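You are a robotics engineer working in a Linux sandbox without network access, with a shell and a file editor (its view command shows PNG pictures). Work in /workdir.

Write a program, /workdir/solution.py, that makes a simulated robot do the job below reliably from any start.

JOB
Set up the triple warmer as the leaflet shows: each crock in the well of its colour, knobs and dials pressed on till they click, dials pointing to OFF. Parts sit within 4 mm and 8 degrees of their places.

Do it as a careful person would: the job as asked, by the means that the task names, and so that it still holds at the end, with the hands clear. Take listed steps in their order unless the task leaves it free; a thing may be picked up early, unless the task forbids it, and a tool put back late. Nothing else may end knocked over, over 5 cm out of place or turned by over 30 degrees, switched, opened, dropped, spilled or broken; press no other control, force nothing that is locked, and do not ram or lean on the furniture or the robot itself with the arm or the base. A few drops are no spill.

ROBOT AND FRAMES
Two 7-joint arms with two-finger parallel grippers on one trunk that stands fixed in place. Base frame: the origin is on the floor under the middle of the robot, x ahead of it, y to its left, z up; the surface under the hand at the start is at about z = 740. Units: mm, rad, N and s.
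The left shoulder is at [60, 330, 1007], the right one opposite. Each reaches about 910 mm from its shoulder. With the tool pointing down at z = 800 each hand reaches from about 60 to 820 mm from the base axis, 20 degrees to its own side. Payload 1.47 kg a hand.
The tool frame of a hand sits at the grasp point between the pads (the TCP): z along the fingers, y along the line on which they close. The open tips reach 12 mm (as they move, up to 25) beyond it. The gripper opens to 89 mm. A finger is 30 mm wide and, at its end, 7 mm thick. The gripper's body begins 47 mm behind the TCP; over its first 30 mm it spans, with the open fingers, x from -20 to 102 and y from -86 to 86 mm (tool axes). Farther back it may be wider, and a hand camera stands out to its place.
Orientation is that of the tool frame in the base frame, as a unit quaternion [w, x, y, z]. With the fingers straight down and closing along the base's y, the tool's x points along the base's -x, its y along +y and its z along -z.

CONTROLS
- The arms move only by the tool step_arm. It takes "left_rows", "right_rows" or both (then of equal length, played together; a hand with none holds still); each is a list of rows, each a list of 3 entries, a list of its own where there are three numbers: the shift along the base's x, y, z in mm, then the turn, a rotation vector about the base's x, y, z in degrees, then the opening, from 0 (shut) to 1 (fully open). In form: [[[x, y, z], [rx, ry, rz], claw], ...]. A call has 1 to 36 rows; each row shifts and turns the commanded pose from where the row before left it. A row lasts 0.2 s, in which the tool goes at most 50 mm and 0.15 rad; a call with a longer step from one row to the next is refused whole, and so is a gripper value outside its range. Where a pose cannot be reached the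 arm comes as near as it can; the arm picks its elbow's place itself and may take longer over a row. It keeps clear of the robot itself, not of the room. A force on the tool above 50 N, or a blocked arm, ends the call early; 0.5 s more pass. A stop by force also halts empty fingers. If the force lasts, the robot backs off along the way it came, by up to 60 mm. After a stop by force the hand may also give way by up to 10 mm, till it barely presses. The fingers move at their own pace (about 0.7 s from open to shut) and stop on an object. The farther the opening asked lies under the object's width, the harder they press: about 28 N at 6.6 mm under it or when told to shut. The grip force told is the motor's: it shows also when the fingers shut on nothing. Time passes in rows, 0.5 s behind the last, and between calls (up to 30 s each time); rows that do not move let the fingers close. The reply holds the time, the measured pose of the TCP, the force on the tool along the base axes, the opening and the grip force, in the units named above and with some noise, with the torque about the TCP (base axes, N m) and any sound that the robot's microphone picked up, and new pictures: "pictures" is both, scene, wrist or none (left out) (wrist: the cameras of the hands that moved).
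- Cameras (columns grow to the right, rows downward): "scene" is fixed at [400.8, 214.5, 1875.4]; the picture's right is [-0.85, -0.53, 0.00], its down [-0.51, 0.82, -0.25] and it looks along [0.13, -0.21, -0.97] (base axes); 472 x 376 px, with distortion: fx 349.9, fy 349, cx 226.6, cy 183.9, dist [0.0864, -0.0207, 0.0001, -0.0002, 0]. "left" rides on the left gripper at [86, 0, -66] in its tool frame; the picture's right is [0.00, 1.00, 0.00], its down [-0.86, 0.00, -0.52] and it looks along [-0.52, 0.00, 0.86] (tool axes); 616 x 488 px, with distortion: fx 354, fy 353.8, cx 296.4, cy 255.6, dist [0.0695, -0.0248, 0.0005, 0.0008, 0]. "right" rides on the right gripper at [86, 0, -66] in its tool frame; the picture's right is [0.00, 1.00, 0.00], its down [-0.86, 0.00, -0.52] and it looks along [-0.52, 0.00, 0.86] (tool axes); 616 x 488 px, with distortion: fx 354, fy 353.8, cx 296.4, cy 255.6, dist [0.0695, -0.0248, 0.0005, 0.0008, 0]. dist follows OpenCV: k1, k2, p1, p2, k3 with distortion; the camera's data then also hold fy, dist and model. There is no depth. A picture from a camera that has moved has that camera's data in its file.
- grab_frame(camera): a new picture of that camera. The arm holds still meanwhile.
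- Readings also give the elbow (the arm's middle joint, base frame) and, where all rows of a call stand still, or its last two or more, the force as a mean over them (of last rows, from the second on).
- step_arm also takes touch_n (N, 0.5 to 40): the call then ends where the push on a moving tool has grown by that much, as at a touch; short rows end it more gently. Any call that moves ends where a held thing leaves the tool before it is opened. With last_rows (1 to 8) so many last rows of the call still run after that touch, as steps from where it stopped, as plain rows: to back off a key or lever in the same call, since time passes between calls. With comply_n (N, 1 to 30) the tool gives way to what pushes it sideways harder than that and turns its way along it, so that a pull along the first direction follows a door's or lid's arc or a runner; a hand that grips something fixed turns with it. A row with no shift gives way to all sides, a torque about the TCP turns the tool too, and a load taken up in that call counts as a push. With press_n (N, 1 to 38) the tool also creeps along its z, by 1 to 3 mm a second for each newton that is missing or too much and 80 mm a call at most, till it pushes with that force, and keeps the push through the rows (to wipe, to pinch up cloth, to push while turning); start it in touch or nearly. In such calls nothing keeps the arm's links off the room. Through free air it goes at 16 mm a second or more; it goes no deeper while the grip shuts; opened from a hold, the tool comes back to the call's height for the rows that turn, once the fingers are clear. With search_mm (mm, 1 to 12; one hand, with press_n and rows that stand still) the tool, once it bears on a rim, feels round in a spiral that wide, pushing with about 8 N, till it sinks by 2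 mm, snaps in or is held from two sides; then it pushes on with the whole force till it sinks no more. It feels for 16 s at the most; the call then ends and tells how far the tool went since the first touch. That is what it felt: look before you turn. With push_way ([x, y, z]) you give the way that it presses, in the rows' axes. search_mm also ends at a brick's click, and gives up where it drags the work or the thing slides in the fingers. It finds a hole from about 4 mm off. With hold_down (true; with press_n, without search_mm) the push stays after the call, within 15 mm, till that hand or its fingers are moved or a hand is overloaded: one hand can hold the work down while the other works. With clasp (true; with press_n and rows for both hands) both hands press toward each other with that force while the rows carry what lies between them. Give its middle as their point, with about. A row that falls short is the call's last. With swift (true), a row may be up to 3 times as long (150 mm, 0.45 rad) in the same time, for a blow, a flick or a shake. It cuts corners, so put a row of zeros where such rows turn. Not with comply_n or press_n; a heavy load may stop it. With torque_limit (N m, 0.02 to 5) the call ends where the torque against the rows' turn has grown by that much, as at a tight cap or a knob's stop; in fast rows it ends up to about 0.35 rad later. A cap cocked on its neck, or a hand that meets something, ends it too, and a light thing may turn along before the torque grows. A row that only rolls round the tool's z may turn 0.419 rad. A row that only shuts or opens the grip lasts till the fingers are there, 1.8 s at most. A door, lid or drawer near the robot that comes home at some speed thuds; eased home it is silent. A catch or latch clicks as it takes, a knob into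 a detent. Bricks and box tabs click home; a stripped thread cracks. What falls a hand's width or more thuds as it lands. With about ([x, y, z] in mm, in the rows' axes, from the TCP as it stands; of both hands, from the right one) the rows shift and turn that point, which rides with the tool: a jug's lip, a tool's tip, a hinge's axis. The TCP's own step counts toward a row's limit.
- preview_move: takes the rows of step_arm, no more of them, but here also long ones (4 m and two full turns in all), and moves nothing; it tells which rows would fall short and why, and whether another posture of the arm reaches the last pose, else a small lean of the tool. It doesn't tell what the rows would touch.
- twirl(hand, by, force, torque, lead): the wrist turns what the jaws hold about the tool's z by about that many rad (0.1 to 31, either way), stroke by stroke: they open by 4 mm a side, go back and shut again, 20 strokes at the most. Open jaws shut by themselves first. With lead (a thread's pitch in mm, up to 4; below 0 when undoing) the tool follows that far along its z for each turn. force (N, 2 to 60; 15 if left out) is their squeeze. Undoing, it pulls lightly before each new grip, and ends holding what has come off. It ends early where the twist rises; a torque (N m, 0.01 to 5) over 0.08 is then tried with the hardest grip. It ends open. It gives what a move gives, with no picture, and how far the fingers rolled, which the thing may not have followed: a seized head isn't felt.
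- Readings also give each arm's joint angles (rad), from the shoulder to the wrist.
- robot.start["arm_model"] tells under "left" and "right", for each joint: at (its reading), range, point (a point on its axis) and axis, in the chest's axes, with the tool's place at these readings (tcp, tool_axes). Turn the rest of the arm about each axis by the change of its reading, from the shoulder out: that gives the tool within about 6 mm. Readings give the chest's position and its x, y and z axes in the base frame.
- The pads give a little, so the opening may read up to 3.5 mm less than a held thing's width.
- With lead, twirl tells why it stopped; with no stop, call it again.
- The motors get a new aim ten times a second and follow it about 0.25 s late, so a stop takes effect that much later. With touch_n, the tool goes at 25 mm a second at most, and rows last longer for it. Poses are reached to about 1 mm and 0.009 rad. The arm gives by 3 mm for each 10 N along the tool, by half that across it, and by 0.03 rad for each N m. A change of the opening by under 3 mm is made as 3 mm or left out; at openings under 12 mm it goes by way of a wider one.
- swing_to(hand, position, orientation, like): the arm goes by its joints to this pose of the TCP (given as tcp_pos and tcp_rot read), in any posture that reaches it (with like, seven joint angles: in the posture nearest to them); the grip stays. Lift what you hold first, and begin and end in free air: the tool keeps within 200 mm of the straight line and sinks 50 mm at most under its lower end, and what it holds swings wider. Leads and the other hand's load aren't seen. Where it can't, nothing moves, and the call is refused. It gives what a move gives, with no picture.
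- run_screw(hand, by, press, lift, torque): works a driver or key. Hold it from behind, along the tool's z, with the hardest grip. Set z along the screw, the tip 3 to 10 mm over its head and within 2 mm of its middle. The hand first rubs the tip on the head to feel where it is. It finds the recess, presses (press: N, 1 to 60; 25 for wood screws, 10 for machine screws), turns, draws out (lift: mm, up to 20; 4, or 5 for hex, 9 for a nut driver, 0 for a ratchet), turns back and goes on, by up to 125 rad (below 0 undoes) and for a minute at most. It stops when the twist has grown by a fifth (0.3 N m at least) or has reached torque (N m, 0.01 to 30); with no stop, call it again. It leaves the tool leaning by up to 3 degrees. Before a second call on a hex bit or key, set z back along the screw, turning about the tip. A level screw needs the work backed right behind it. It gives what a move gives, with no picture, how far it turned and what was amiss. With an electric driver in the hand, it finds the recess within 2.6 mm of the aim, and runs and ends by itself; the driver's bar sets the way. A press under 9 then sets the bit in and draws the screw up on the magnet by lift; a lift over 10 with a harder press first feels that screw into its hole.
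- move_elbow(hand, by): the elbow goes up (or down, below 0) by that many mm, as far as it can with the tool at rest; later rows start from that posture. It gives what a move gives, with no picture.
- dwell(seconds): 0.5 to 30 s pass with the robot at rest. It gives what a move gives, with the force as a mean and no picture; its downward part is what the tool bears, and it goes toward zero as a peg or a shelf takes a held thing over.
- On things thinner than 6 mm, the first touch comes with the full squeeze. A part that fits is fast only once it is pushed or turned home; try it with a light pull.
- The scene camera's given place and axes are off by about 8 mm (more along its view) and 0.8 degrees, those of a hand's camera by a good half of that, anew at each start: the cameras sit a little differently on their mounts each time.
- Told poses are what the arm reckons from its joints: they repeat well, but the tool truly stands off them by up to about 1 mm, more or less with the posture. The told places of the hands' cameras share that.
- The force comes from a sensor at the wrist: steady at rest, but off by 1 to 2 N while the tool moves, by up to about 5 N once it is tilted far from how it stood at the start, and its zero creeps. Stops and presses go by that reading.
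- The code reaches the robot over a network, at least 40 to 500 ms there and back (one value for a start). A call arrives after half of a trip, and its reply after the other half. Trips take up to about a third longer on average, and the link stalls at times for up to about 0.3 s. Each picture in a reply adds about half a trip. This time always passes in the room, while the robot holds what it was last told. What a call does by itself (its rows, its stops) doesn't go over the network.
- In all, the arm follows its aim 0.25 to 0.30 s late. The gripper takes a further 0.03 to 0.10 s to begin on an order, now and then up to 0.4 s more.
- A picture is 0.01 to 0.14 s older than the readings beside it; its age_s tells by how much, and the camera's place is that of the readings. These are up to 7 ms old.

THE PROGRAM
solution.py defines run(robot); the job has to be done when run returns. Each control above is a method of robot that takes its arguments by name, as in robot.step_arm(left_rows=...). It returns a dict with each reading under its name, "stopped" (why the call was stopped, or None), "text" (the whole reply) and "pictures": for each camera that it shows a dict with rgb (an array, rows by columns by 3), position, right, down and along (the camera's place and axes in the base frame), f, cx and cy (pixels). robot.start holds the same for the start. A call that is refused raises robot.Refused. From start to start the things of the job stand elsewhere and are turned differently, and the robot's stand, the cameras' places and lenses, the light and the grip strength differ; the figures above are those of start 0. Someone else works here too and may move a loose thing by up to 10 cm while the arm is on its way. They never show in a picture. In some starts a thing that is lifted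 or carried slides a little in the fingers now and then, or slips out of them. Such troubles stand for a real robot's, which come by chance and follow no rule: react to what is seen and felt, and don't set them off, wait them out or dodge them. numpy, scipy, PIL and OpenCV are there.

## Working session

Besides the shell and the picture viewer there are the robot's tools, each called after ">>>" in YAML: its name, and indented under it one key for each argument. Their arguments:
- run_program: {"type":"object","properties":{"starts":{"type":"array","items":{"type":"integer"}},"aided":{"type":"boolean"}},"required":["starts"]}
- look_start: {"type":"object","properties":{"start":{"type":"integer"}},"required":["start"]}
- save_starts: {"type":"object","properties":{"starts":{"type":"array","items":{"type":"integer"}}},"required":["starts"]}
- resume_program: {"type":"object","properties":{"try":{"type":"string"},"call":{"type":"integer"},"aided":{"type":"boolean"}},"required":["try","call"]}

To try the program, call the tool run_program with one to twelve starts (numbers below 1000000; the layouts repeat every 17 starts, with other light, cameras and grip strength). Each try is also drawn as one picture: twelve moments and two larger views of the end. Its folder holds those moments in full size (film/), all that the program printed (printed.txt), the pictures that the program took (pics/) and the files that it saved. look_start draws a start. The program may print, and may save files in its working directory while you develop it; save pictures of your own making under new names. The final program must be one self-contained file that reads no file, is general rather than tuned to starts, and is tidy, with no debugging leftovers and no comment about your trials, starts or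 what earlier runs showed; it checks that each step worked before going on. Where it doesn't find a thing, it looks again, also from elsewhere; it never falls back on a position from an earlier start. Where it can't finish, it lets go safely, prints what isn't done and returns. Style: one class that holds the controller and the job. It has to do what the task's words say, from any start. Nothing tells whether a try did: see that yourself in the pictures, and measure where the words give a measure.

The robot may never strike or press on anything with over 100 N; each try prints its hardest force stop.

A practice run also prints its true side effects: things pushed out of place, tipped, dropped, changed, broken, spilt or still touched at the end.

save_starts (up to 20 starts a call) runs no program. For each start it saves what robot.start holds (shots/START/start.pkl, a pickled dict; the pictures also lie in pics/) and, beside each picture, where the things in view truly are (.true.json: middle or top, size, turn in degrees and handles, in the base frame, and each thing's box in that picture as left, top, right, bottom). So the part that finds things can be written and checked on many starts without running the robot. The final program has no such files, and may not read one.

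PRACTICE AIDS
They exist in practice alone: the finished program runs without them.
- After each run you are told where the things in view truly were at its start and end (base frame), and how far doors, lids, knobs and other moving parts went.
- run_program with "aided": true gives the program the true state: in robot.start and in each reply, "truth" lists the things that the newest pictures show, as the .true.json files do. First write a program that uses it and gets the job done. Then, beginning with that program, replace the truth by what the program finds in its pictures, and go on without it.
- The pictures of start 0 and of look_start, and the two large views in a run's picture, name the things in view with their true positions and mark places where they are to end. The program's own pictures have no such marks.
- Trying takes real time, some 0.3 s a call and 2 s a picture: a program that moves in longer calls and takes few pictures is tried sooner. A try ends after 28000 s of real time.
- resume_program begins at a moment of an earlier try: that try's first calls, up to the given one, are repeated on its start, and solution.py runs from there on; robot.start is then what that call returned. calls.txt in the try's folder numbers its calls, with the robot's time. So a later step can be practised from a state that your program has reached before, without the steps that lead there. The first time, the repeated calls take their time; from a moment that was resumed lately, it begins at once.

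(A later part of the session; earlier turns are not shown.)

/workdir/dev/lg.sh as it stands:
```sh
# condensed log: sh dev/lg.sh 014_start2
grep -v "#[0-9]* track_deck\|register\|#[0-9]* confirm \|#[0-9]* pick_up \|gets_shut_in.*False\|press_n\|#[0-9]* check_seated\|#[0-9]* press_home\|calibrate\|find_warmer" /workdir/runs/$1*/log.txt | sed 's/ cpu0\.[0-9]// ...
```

View /workdir/dev/a.jpg

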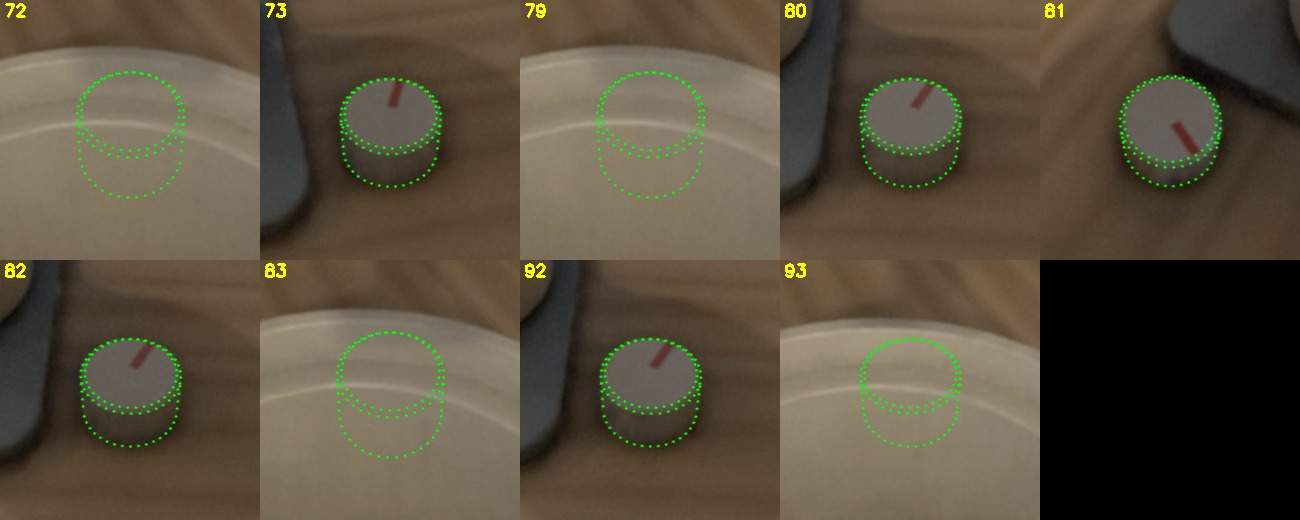

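```bash
cd /workdir && sh dev/lg.sh 040_start143 240 | awk '/#47[0-9]|#48[0-9]/{f=1} f' | head -50; cat runs/040_start143/printed.txt | uniq -c; cat src/d_parts.py src/f_plan.py
```

```text
#480 locate knob<642.1 -595.4 739.0 t0.0 h-0> -> True 
#480 plan_seating knob<642.1 -595.4 739.0 t0.0 h-0> cream knob -> move(right c0.0 lean0 w30 sp14 pick<642.1 -595.4 772.9 t180.0 h-84> put<622.3 -104.7 878.0 t179.9 h-70>) 
   #489 swing_to {} <641.9 -151.6 937.7 t179.5 h-72> F [-1.5 -0.8 -1.3] op 0.0 stopped (right hand): the held thing left the tool; the comm ['heard: thud, thud']
#499 comb knob [view137 view138 view139 view140 view141] [ 641.9 -151.6  937.7] -> []  cpu8.2
#499 check_neighbours [ 641.9 -151.6  937.7] [view137 view138 view139 view140 view141] -> False 
#511 comb knob [view142 view143 view144 view145 view146 view147] [ 563.4 -388.9  807.4] [265 290] -> []  cpu8.8
#526 comb knob [view148 view149 view150 view151 view152 view153] [563.4 181.1 807.4] [265 290] -> []  cpu9.6
#537 comb knob [view154 view155 view156 view157 view158] [ 698.4 -105.2  807.4] -> []  cpu6.9
#547 comb knob [view159 view160 view161 view162 view163] [ 498.4 -102.3  807.3] -> []  cpu7.2
#557 comb knob [view164 view165 view166 view167 view168] [ 695.5 -305.2  807.5] -> []  cpu7.1
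#567 comb knob [view169 view170 view171 view172 view173] [ 495.5 -302.3  807.4] -> []  cpu6.8
#578 comb knob [view174 view175 view176 view177 view178] [701.3  94.8 807.4] -> [knob<716.9 13.2 749.7 t75.1 h69> s0.39]  cpu7.1
#586 locate knob<716.2 14.2 752.0 t76.0 h70> -> True  cpu1.6
#586 find_again knob<716.2 14.2 752.0 t76.0 h70> ->   cpu87.7
#595 locate knob<715.8 14.4 752.3 t77.9 h71> -> True  cpu1.6
#595 plan_seating knob<715.8 14.4 752.3 t77.9 h71> cream knob ->  
#595 plan_relay knob<715.8 14.4 752.3 t77.9 h71> ->   cpu10.1
#595 plan_shove knob<715.8 14.4 752.3 t77.9 h71> ->   cpu2.1
#595 shove knob<715.8 14.4 752.3 t77.9 h71> -> False  cpu2.1
#604 locate knob<716.1 14.2 751.5 t75.4 h70> -> True  cpu1.1
#604 plan_seating knob<716.1 14.2 751.5 t75.4 h70> cream knob ->  
#604 plan_relay knob<716.1 14.2 751.5 t75.4 h70> ->   cpu9.6
#604 plan_shove knob<716.1 14.2 751.5 t75.4 h70> ->   cpu2.1
#604 shove knob<716.1 14.2 751.5 t75.4 h70> -> False  cpu2.1
#611 locate knob<573.5 -635.4 767.6 t175.3 h180> -> True 
#611 plan_seating knob<573.5 -635.4 767.6 t175.3 h180> cream knob ->  
#611 plan_relay knob<573.5 -635.4 767.6 t175.3 h180> -> move(right c3.8 lean140 w21 sp14 pick<568.0 -651.6 773.0 t143.6 h-106> put<403.7 -640.3 772.3 t125.0 h60>)  cpu9.1
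#620 see_load view192 ->  held [-11.9  -0.  -16.2] lean 137.2 roll 0.2 spin -76.4
#624 set_down <403.7 -640.3 772.3 t125.0 h60> ->  
#631 locate knob<403.1 -642.9 751.3 t78.1 h59> -> True 
#631 plan_seating knob<403.1 -642.9 751.3 t78.1 h59> cream knob ->  
#631 plan_relay knob<403.1 -642.9 751.3 t78.1 h59> -> move(right c2.3 lean-30 w30 sp14 pick<419.6 -618.7 771.8 t131.9 h-124> put<525.6 -410.6 782.8 t150.0 h-30>)  cpu3.8
#641 see_load view197 ->  held [  5.6   0.1 -35.9] lean -29.2 roll 0.2 spin -179.3
   #643 T3 <524.4 -409.5 783.7 t150.9 h-30> F [-1.  -0.1 -2.8] op 29.6 stop8
#645 set_down <525.6 -410.6 782.8 t150.0 h-30> ->  
#650 locate knob<512.7 -402.3 749.2 t0.0 h151> -> True 
#650 plan_seating knob<512.7 -402.3 749.2 t0.0 h151> cream knob -> move(right c0.1 lean-10 w30 sp14 pick<514.6 -401.8 783.0 t170.0 h17> put<621.6 -102.9 877.9 t170.1 h110>) 
#660 see_load view201 ->  held [  1.    0.4 -34.7] lean -6.4 roll -0.3 spin 133.1
#662 see_load view202 ->  held [  1.3   0.  -34.9] lean -6.7 roll -0.2 spin 133.1
   #665 T4 <621.2 -102.1 879.8 t173.2 h110> F [ 0.1 -0.3  0.9] op 29.6 stop8
   sits_in [view203] True [ -0.   -0.3   0.    0.   -0.  -87. ] 0.59
   #673 T3 <619.4 -94.0 898.4 t172.1 h-71> F [-0.6  0.  -0.3] op 0.0 stop5
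   sits_in [view205] True [ -0.   -0.5  -0.   -0.    0.  -87. ] 0.51
#686 locate knob<715.9 14.5 751.1 t76.0 h69> -> True  cpu1.9
#686 plan_seating knob<715.9 14.5 751.1 t76.0 h69> green knob ->  
#686 plan_relay knob<715.9 14.5 751.1 t76.0 h69> ->   cpu10.8
#686 plan_shove knob<715.9 14.5 751.1 t76.0 h69> ->   cpu2.3
#686 shove knob<715.9 14.5 751.1 t76.0 h69> -> False  cpu2.3
#695 locate knob<716.0 14.2 751.6 t78.3 h37> -> True  cpu1.8
#695 plan_seating knob<716.0 14.2 751.6 t78.3 h37> green knob ->  
      1 Setback: the dial has moved
      1 Setback: the dial isn't where it was
      1 Setback: the knob slipped out of the fingers
     16 Setback: there is no way to take the knob
      1 Not done: green knob
# ---------------------------------------------------------------------------------------------
# The parts.  A part's frame lies in the middle of its foot, z toward its top.
# ---------------------------------------------------------------------------------------------

def lathe(*profile):
    """Shape of a turned part.  The profile lists r, z and the corner's radius, out along the foot
    and back over the top; a radius of None marks a corner that shows no edge."""
    corners = np.array([corner[:2] for corner in profile], float)
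    sides = unit(np.roll(corners, -1, 0) - corners)
    normals = np.c_[sides[:, 1], -sides[:, 0]]
    cuts = np.array([[0.8 * (corner[2] or 0)] for corner in profile])
    chamfered = np.hstack([corners - cuts * np.roll(sides, 1, 0), corners + cuts * sides]).reshape(-1, 2)
    field = polygon_field(np.where((chamfered == 0) & [True, False], -30, chamfered))

    def solid(points):
        return field(np.hypot(points[..., 0], points[..., 1]), points[..., 2])

    def rim(index, eye):
        corner, fillet, before, after = corners[index], profile[index][2], normals[index - 1], normals[index]
        points, tangents = circle(*corner)
        outward, sight = np.cross(tangents, UP), eye - points
        sight = np.c_[np.sum(sight * outward, 1), sight[:, 2]]
        first, second = sight @ before, sight @ after
        skyline = first * second < 0
        normal = unit(np.where(skyline[:, None], np.abs(np.c_[second, first]) @ [before, after], before + after))
        inset = fillet * (normal - (before + after) / (1 + before @ after))
        shown = skyline | ((first > 0) & (fillet < 1.5))
        return (points + inset[:, :1] * outward + inset[:, 1:] * UP)[shown], tangents[shown]

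    def flanks(index, eye):
        (r0, z0), (r1, z1), (out, up) = corners[index], corners[index + 1], normals[index]
        cosine = (out * r0 + up * (z0 - eye[2])) / (out * np.hypot(*eye[:2]) + 1e-9)
        angles = heading(eye) + np.degrees(np.arccos(cosine)) * np.array([1, -1]) if abs(cosine) < 0.9 else []
        return [placed(turn("z", angle), line((r0, 0, z0 + 1), (r1, 0, z1 - 1))) for angle in angles]

    def outline(eye):
        curves = [rim(i, eye) for i, corner in enumerate(profile) if corner[2] is not None]
        for i in range(len(profile) - 1):
            if profile[i + 1][1] - profile[i][1] > 5:
                curves += flanks(i, eye)
        return unhidden(joined(curves), solid, eye)

    hull = np.vstack([circle(r, z)[0][::3] for r, z in corners if r > 0])
    return Record(solid=solid, outline=outline, hull=hull, radius=corners[:, 0].max(), height=corners[:, 1].max())


def plate(half_thickness, *half_profile):
    """Shape of a flat, symmetric part; the profile lists y and z from the foot upward."""
    right = np.array(half_profile, float)
    corners = np.vstack([right, right[::-1] * [-1, 1]])
    field = polygon_field(corners)
    edges = joined([line((x, *a), (x, *b)) for x in (-half_thickness, half_thickness)
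                    for a, b in zip(corners, np.roll(corners, -1, 0))])
    sides = np.cross(edges[1], [1, 0, 0])

    def solid(points):
        return bounded(np.abs(points[..., 0]) - half_thickness, field(points[..., 1], points[..., 2]))

    def outline(eye):
        sight = eye - edges[0]
        skyline = np.sum(sight * sides, 1) * sight[:, 0] * edges[0][:, 0] < 0
        return unhidden((edges[0][skyline], edges[1][skyline]), solid, eye)

    return Record(solid=solid, outline=outline, hull=edges[0][::4], radius=right[:, 0].max(), height=right[:, 1].max())


def unhidden(curve, solid, eye):
    shown = solid(sight_lines(curve[0], eye, 100)).min(1) > -0.6
    return curve[0][shown], curve[1][shown]


SHAPES = {
    "rest": plate(3, (15, 0), (15, 31), (27, 51.5), (26.9, 84.7), (13.6, 84.7), (10.2, 60), (5, 56)),
    "dial": lathe((0, 13, None), (3.3, 13, None), (3.3, 0, 0), (15.5, 0, 0.5), (15.65, 16.9, 0), (14.35, 18, 0),
                  (0, 18, None)),
    "crock": lathe((0, 0, None), (44.2, 0, 3.8), (44.2, 63.5, None), (51, 63.5, 2), (51, 75, 1.4), (47.2, 75, 0),
                   (47.2, 68, None), (39.9, 68, 0), (39.9, 5, None), (0, 5, None)),
    "lid": lathe((0, 8, None), (39.7, 0, None), (44.5, 0, 0), (44.5, 5, 0.8), (39.7, 5, 0), (11.2, 12, 0),
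                 (11.2, 14, 0), (6.2, 14, None), (6.2, 28, 1.4), (0, 28, None)),
    "knob": lathe((0, 15, None), (7, 15, None), (7, 0, 0), (10.4, 0, 1), (10.4, 15, None), (15, 18.5, 3.5),
                  (15, 27, 2.4), (0, 27, None)),
    "cup": lathe((0, 0, None), (17, 0, 3), (17, 62, 0.5), (13.75, 62, 0), (13.75, 3, None), (0, 3, None)),
}
MARK = joined([line((2.5, y, 18), (13.8, y, 18), 1.4) for y in (-1.65, 1.65)]
              + [line((1.9, -1.1, 18), (1.9, 1.1, 18), 0.7)])
TEMPLATE_POINTS, TEMPLATE_REACH, EDGE_BINS, CUBE = 36, 21, 12, 48
RESTING_TILTS = {"rest": (0, 90), "dial": (0, 28, 90, 180), "crock": (0,), "lid": (0,), "knob": (0, 82, 180),
                 "cup": (0, 90, 180)}


def stance(kind, tilt, yaw):
    """Pose of a part that rests on z = 0 with its middle over the origin."""
    shape = SHAPES[kind]
    pose = turn("z", yaw) @ turn("y", tilt) @ shift(z=-shape.height / 2)
    return shift(z=-carry(pose, shape.hull)[..., 2].min(-1)) @ pose


def stances(kind):
    for tilt in RESTING_TILTS[kind]:
        step = 360 if tilt % 180 == 0 and kind != "rest" else 45 if tilt < 45 and kind != "rest" else 20
        for yaw in range(0, 360, step):
            yield tilt, stance(kind, tilt, yaw)


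def middle_of(kind, pose):
    return spot(pose, z=SHAPES[kind].height / 2)


def tilt_of(pose):
    return angle_between(pose[..., :3, 2], UP)


def levelled(kind, pose):
    return shift(*middle_of(kind, pose)) @ turn("z", heading(pose[:3, 0])) @ shift(z=-SHAPES[kind].height / 2)


def fit_part(kind, pose, views, screens, slack, pivot=None, marked=False, **options):
    """Fits a part's pose.  The slack counts in the pivot's frame, by default a level one at the part's middle."""
    pivot = shift(*middle_of(kind, pose)) if pivot is None else pivot
    inner = inverse(pivot) @ pose

    def outline(eye):
        eye = spot(inverse(inner), *eye)
        return placed(inner, joined([SHAPES[kind].outline(eye)] + [MARK] * int(marked and angle_between(eye, UP) < 68)))
    return fit(outline, pivot, views, slack, screens, **options) @ inner


def best_fit(kind, starts, views, screens, slack):
    """The best of the poses that these near ones lead to, and its support."""
    poses = [fit_part(kind, start, views, screens, slack, start, rounds=((4, 3), (2, 2))) for start in starts]
    return max(((pose, support(SHAPES[kind].outline, pose, views, screens)) for pose in poses), key=lambda fit: fit[1])


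def rate(kind, pose, views, screens):
    """How well a part at this pose matches the pictures.

    The support is that of the outline's weaker sides, so that a stray line alone doesn't count.
    The evidence also grows with the length of outline that is matched.
    """
    curves = [seen_outline(SHAPES[kind].outline, pose, view, screens) for view in views]
    values = np.hstack([edge_support(view, *placed(pose, curve))[0] for view, curve in zip(views, curves)])
    if len(values) < 12:
        return 0.0, 0.0
    points = joined(curves)[0]
    spokes = points - [0, 0, SHAPES[kind].height / 2]
    spokes = spokes[:, 1:] if kind == "rest" else spokes @ pose[:3, :3].T
    sides = np.int32((heading(spokes) + 180) / 60) % 6
    means = np.bincount(sides, values, 6) / (np.bincount(sides, minlength=6) + 1)
    return np.sort(means)[:3].mean(), np.sum(values - 0.3)


def refined(kind, pose, views, screens):
    """The match that a rough pose leads to."""
    pose = fit_part(kind, pose, views, screens, (4, 4, 4, 6, 6, 6), rounds=((5, 4, 3), (3, 2)))
    support, evidence = rate(kind, pose, views, screens)
    return Record(kind=kind, pose=pose, support=support, evidence=evidence)


def polished(match, views, screens):
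    """A match that is freed from a near miss by fitting again from poses a little off it."""
    centred = shift(z=SHAPES[match.kind].height / 2)
    for jolt in np.vstack([np.diag([5, 5, 4, 7, 7, 7]) * sign for sign in (1, -1, 0.6, -0.6)]):
        other = refined(match.kind, match.pose @ centred @ twist(jolt) @ inverse(centred), views, screens)
        match = other if other.evidence > match.evidence else match
    return match


def distinct(matches):
    """The matches that lie apart from all better ones, the best first."""
    kept = []
    for match in sorted(matches, key=lambda match: -match.evidence):
        if all(np.abs(match.pose - other.pose)[:3, 2:].max(0) @ [15, 1] > 5 for other in kept):
            kept.append(match)
    return kept


def hunt(kind, views, place, reach, floors, screens):
    """The best match of a part that rests on one of these floors within reach of a place."""
    shape, tilts = SHAPES[kind], RESTING_TILTS[kind]
    offsets = plan_grid((0, 0, 0), (reach + 0.1, reach + 0.1), 3.0).reshape(-1, 3)
    guesses = []
    for floor, (tilt, pose) in itertools.product(floors, stances(kind)):
        pose = shift(place[0], place[1], floor) @ pose
        sums, counts = np.zeros(len(offsets)), np.full(len(offsets), 6.0)
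        for view in views:
            points, tangents = placed(pose, shape.outline(spot(inverse(pose) @ view.eye)))
            some = slice(None, None, 1 + len(points) // 45)
            values, shown = rough_support(view, points[some], tangents[some], offsets)
            sums, counts = sums + values.sum(1), counts + shown.sum(1)
        best = np.argmax(sums / counts)
        guesses.append((sums[best] / counts[best], tilt, shift(*offsets[best]) @ pose))
    guesses.sort(key=lambda guess: -guess[0])
    leaders = [guess for tilt in tilts for guess in [guess for guess in guesses if guess[1] == tilt][:2]]
    matches = [refined(kind, guess[2], views, screens) for guess in sorted(leaders, key=lambda guess: -guess[0])[:8]]
    return max(matches, key=lambda match: match.evidence)


def even_turns(step):
    """Rotations that spread the z axis evenly over all directions, about this many degrees apart."""
    return np.array([turn("z", yaw) @ turn("y", tilt) for tilt in range(0, 181, step)
                     for yaw in np.linspace(0, 360, 1 + int(360 / step * np.sin(np.radians(tilt))), endpoint=False)])


@functools.cache
def templates(kind):
    """All attitudes of a part about its middle, and its outline as seen from all directions."""
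    shape, centred = SHAPES[kind], shift(z=-SHAPES[kind].height / 2)
    attitudes = even_turns(15 if shape.radius > 40 else 18)
    if kind == "rest":
        attitudes = (attitudes[:, None] @ turn("z", np.arange(0, 180, 22.5))).reshape(-1, 4, 4)
    directions = even_turns(10)[:, :3, 2]
    curves = [placed(centred, shape.outline(300 * direction - spot(centred) + 0.1)) for direction in directions]
    some = [np.int32(np.linspace(0, len(curve[0]) - 1, TEMPLATE_POINTS)) for curve in curves]
    points, tangents = (np.array([curve[i][rows] for curve, rows in zip(curves, some)]) for i in (0, 1))
    return Record(attitudes=attitudes, directions=directions, points=points, tangents=tangents)


def edge_responses(view):
    """For each of several directions, a map at half size of how near an edge of that direction lies."""
    angles = 2 * np.pi * np.arange(EDGE_BINS) / EDGE_BINS
    along = np.array([view.edges @ np.float32([np.cos(angle), np.sin(angle)]) for angle in angles])
    spread = np.array([cv2.GaussianBlur(cv2.dilate(np.maximum(image, 0) ** 3, np.ones((3, 3))), (0, 0), 1.3)
                       for image in along])
    maps = np.int8(100 * (spread - 0.7 * spread.mean(0)))[:, ::2, ::2]
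    border = 2 * TEMPLATE_REACH + 1
    return sliding_window_view(np.pad(maps, ((0, 0), (border, border), (border, border))), (border, border), (1, 2))


def rummage(kind, views, places, screens):
    """Rough poses of a part at any attitude, with its middle in the cubes around these places; the best first."""
    known, steps = templates(kind), np.arange(2 - CUBE / 2, CUBE / 2, 4)
    offsets = np.array(list(itertools.product(steps, steps, steps)))
    samples, sample_of = np.unique(np.floor(offsets / 12) * 12 + 6, axis=0, return_inverse=True)
    responses, guesses = [edge_responses(view) for view in views], []
    for place in places:
        poses = shift(*place) @ known.attitudes
        sums, counts = np.zeros((len(poses), len(offsets)), np.float32), np.ones(len(offsets))
        for view, windows in zip(views, responses):
            tops = place + samples + 0.7 * SHAPES[kind].radius * UP
            shown = in_sight(tops, spot(view.eye), screens) & (sample(view.free, project(view, tops)) > 0)
            shown = shown[sample_of.ravel()]
            if not shown.any():
                continue
            nearest = np.argmax((spot(view.eye) - place) @ poses[:, :3, :3] @ known.directions.T, 1)
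            pixels = project(view, carry(poses, known.points[nearest]))
            ahead = project(view, carry(poses, known.points[nearest] + known.tangents[nearest]))
            bins = np.int32(np.round((heading(ahead - pixels) + 90) * EDGE_BINS / 180)) % EDGE_BINS
            cells = np.clip(np.int32(np.round(pixels / 2)) + TEMPLATE_REACH + 1, 0, np.array(windows.shape[2:0:-1]) - 1)
            maps = windows[bins, cells[..., 1], cells[..., 0]].sum(1, dtype=np.int16)
            moves = np.int32(np.round((project(view, place + offsets) - project(view, place)) / 2))
            columns, rows = np.clip(moves + TEMPLATE_REACH, 0, 2 * TEMPLATE_REACH).T
            sums += maps[:, rows, columns] * shown
            counts += shown
        scores = sums / np.float32(counts)
        for best in np.argsort(-scores.max(1))[:4]:
            pose = shift(*offsets[scores[best].argmax()]) @ poses[best] @ shift(z=-SHAPES[kind].height / 2)
            guesses.append((scores[best].max(), pose))
    return [pose for _, pose in sorted(guesses, key=lambda guess: -guess[0])]


def flipped(kind, pose):
    return pose @ shift(z=SHAPES[kind].height) @ turn("x", 180)


def mouth_contrasts(pose, views, screens):
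    """For each view that shows a cup's upper end, how much more its shading varies than a closed end's can."""
    points = carry(pose, np.vstack([circle(radius, SHAPES["cup"].height)[0] for radius in (3, 6, 8.5, 11)]))
    for view in views:
        pixels, eye = project(view, points), spot(view.eye)
        shown = (sample(view.free, pixels) > 0.99) & in_sight(points, eye, screens)
        if shown.all() and angle_between(pose[:3, 2], eye - points.mean(0)) < 70:
            yield np.ptp(np.percentile(np.log(sample(view.rgb, pixels).mean(1) + 20), (5, 95))) - 0.29


def with_mouth(pose, views, screens):
    """A cup's pose, turned over if need be so that its z points to the open end."""
    return max((pose, flipped("cup", pose)), key=lambda option: sum(mouth_contrasts(option, views, screens)))


def with_pointer(pose, views, screens):
    """A dial's pose, spun so that its x follows the red mark; None where no mark shows."""
    angles = np.arange(0, 360, 3.0)
    spokes = carry(pose @ turn("z", angles), [(r, 0, SHAPES["dial"].height) for r in (6, 8, 10, 12)])
    sums, counts = np.zeros(len(angles)), np.full(len(angles), 1e-6)
    for view in views:
        pixels = project(view, spokes)
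        shown = (sample(view.free, pixels) > 0.99) & (angle_between(pose[:3, 2], spot(view.eye) - spot(pose)) < 72)
        shown &= in_sight(spokes.reshape(-1, 3), spot(view.eye), screens).reshape(shown.shape)
        if shown.any():
            red = redness(sample(view.rgb, pixels))
            sums, counts = sums + ((red - np.median(red[shown])) * shown).sum(1), counts + shown.sum(1)
    red = sums / counts
    if red.max() < 0.12:
        return None
    offsets = wrapped(angles - angles[red.argmax()])
    weights = np.maximum(red - 0.3 * red.max(), 0) * (np.abs(offsets) < 30)
    pose = pose @ turn("z", angles[red.argmax()] + np.average(offsets, weights=weights))
    return fit_part("dial", pose, views, screens, (1, 1, 0.5, 0.5, 0.5, 10), pose, marked=True,
                    rounds=((4, 3, 2), (2, 2, 2)))


# ---------------------------------------------------------------------------------------------
# Grips and seats
# ---------------------------------------------------------------------------------------------

# Where a part can be gripped, the best site first: a frame whose y is the line of closing, and the width there.
GRIP_SITES = {
    "rest": [(shift(z=72), 54), (shift(z=15), 30), (shift(z=44) @ turn("z", 90), 6)],
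    "dial": [(shift(z=11), 31), (shift(z=7), 31), (shift(z=9) @ turn("x", 90), 18), (shift(z=15.5), 31)],
    "crock": [(shift(0, 43.5, 64), 16), (shift(0, -43.5, 64), 16),
              (shift(40, 0, 37.5) @ turn("z", 90) @ turn("x", 90), 75)],
    "lid": [(shift(z=23.5), 12.8)],
    "knob": [(shift(z=22.5), 30), (shift(z=5.5), 20.8), (shift(z=13.5) @ turn("x", 90), 27)],
    "cup": [(shift(z=48), 34), (shift(z=31), 34), (shift(z=31) @ turn("x", 90), 62)]}
SPINS = turn("z", np.arange(0, 360, 15.0))
NUDGES = shift(*np.vstack([[0, 0, 0], spot(SPINS[::4], 2.5)]).T)
STEEPEST_TOOL, MOST_EFFORT = 81, 14.0

# Per kind, in the leaflet's order: what carries it, its foot's x and z there, and how far it slides in.
SEATING = {"rest": ("deck", SLOT_X, -20, 22), "dial": ("deck", SHAFT_X, 0, 12), "crock": ("deck", WELL_X, -46, 46),
           "lid": ("crock", 0, 68, 7), "knob": ("lid", 0, 14, 14), "cup": ("deck", POCKET[0], -25, 25)}
PRESSED_ON = ("dial", "knob")
LEVEL = {"rest": 1.5, "dial": 6, "crock": 2, "lid": 2, "knob": 7, "cup": 4}
RELAY_TILTS = {"rest": [(90,)], "crock": [(0,), (84,)], "lid": [(0,)], "dial": [(0, 12), (90, 108)],
               "knob": [(0, 12), (85, 112)], "cup": [(0, 8), (90,)]}


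def list_seats():
    """All seats in the order of work; in each step the one farthest from its parts comes first."""
    seats = []
    for kind, (base, x, z, entry) in SEATING.items():
        colours = [None] if kind == "cup" else list(STATIONS)[::1 if base != "deck" else -1]
        for colour in colours:
            carrier = next((seat for seat in seats if (seat.kind, seat.colour) == (base, colour)), None)
            y = 0 if carrier else STATIONS.get(colour, POCKET[1])
            seats.append(Record(kind=kind, colour=colour, name=" ".join(filter(None, (colour, kind))), carrier=carrier,
                                offset=shift(x, y, z) @ turn("z", 90 * (kind == "dial")), entry=entry,
                                part=None, hand=None, clicked=False, presses=0, done=False))
    return seats


def new_part(match):
    return Record(kind=match.kind, pose=match.pose, shade=match.shade, colour=None, lost_at=None, places=[], tries=0)


def suits(part, seat):
    return part.kind == seat.kind and part.colour in (None, seat.colour)


@functools.cache
def grips_of(kind):
    """Families of grips: tool poses in the part's frame that share a site and a lean about the closing axis."""
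    families = []
    nips = [(1.3, 0), (1.2, 13.8), (1.2, -13.8), (3, 12), (3, -12)] * (kind == "rest")
    depth, aside = np.array(list(itertools.product((4, 6, 8.5, 13), (-7, 0, 7))) + nips).T
    costs = (np.maximum(12 - np.minimum(depth, 15 - np.abs(aside)), 0) / 8) ** 2 + 0.01 * np.abs(aside)
    for (rank, (site, width)), lean in itertools.product(enumerate(GRIP_SITES[kind]), range(-180, 180, 10)):
        tools = site @ turn("y", -lean) @ POINT_DOWN @ shift(aside, 0, depth - tip_reach(width))
        balls = gripper_balls(width + 4)
        free = clearance(carry(tools, balls[:, :3]), balls[:, 3], [(np.eye(4), SHAPES[kind].solid)]) > 1.2
        if free.any():
            extra = min((lean / 16) ** 2, abs(lean) / 10) if kind == "crock" else 0.5 * rank ** 2
            families.append(Record(site=site, width=width, lean=lean, tools=tools[free], costs=costs[free] + extra))
    return families


def lift_for(entry):
    """How high a part is lifted before and after it is carried, if it slides so far into its goal."""
    return 45 + max(entry, 15)


def way_out(tools):
    """The direction nearest to up in which the fingers slide off what they hold."""
    closing = tools[..., :3, 1]
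    return unit(UP - closing[..., 2:] * closing)


def lifted(tools, height, way=None):
    return shift(*np.moveaxis(height * (way_out(tools) if way is None else way), -1, 0)) @ tools


def padded_gripper(*openings):
    return np.vstack([finger_balls(opening) for opening in openings] + [GRIPPER_BODY + [0, 0, 0, 5]])


def efforts(hand, tools, lift, balls, floors, obstacles, bound=np.inf, way=None):
    """Cost of coming to each tool pose from above, or along another way.

    It is infinite where the arm can't do it, and where it exceeds the bound.
    """
    tilt, roll = angle_between(tools[..., :3, 2], -UP), np.abs(tools[..., 2, 1])
    costs = np.where((tilt < STEEPEST_TOOL) & (roll < 0.52),
                     0.5 * (tilt / 35) ** 2 + 12 * np.maximum(roll - 0.15, 0), np.inf)
    joints = np.zeros((2,) + costs.shape + (7,))
    for level, height in enumerate((0, lift)):
        live = costs < bound
        joints[level][live], strain = posture(hand, lifted(tools[live], height, way))
        costs[live] += 0.5 * strain
    costs[np.ptp(joints, axis=0).max(-1) > 0.9] = np.inf
    for solids, heights, wanted in ((floors, [0], 4.5), (obstacles, [0, 0.25 * lift, 0.6 * lift], 9.0)):
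        live = costs < bound
        gaps = np.min([clearance(carry(lifted(tools[live], height, way), balls[:, :3]), balls[:, 3], solids, wanted)
                       for height in heights], 0)
        costs[live] += np.where(gaps > 1, 1.5 * (1 - gaps / wanted) ** 2, np.inf)
    live = costs < bound
    gaps = clearance(*arm_balls(hand, joints[:, live]), obstacles).min(0)
    costs[live] += np.where(gaps > 8, (1 - gaps / 30) ** 2, np.inf)
    return np.where(costs < bound, costs, np.inf)


def pushing_tools():
    """Tool poses whose closed fingers push the origin along x, with their flat or their edge, upright or leaning."""
    yaw, lean, aside = np.array(list(itertools.product(range(0, 360, 90), range(-40, 41, 10), (0, -0.6, 0.6)))).T
    along, across = np.where(yaw % 180, [[7], [15]], [[15], [7]])
    rise = across * np.abs(np.sin(np.radians(lean)))
    return shift(-along, aside * across, rise) @ turn("x", lean) @ turn("z", yaw) @ POINT_DOWN @ shift(z=-tip_reach(0))


def pressing_tools(leans):
    """Tool poses whose closed fingertips touch the origin from above: flat, or with their edge where they lean."""
    tips = turn("y", -np.array(leans)) @ POINT_DOWN @ shift(14 * np.sign(leans), 0, -tip_reach(0))
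    return (SPINS[:, None] @ tips).reshape(-1, 4, 4)


def viewpoints(targets, distance, yaws, tilts, aims):
    """Tool poses from which the camera sees the targets, at an angle aim off the tool's axis."""
    yaw, tilt, aim = np.array(list(itertools.product(yaws, tilts, aims))).T
    back = shift(distance * np.sin(np.radians(aim)), 0, -distance * np.cos(np.radians(aim))) @ shift(*-CAMERA_AT)
    tools = shift(*np.reshape(targets, (-1, 3)).T)[:, None] @ turn("z", yaw) @ turn("y", -tilt) @ POINT_DOWN @ back
    return tools.reshape(-1, 4, 4)


def nearest_hand(place):
    return min(HANDS, key=lambda hand: np.linalg.norm(SHOULDER[hand] - place))


def parked(hand):
    return shift(330, 330 * SIDE[hand], 1090) @ turn("y", -10) @ POINT_DOWN


def detours(hand, count):
    """Postures picked at random in the free air over the table."""
    x, y, z, yaw = np.random.uniform((380, 50, 970, -45), (540, 380, 1040, 45), (10 * count, 4)).T
    joints, strain = posture(hand, shift(x, y * SIDE[hand], z) @ turn("z", yaw) @ turn("y", -10) @ POINT_DOWN)
    return joints[np.isfinite(strain)][:count]


def raised(hand, joints):
    """Postures above this one: with the tool drawn up to two heights, if that can be, and with the shoulder raised."""
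    tool, postures = arm_frames(hand, joints)[2], []
    inward = unit((SHOULDER[hand] - spot(tool)) * [1, 1, 0])
    options = shift(*(np.array([0, 30, 60, 100, 150, -40, -80])[:, None] * inward).T) @ tool
    for rise, level in ((20, 950), (60, 1020)):
        options[:, 2, 3] = max(tool[2, 3] + rise, level)
        drawn_up, strain = posture(hand, options)
        postures += list(drawn_up[np.isfinite(strain)][:1])
    return postures + [joints - [0, 0.4, 0, 0, 0, 0, 0]]


def swing_stops(hand, start, end):
    """Cuts a swing into pieces that stay near their straight lines; gives the joint angles at their ends."""
    places = spot(arm_frames(hand, np.linspace(start, end, 15))[2])
    stray = np.linalg.norm(places[:, None] - np.linspace(places[0], places[-1], 40), axis=2).min(1).max()
    if stray < 160 and places[:, 2].min() > places[[0, -1], 2].min() - 35:
        return [end]
    middle = (start + end) / 2
    return swing_stops(hand, start, middle) + swing_stops(hand, middle, end)
```

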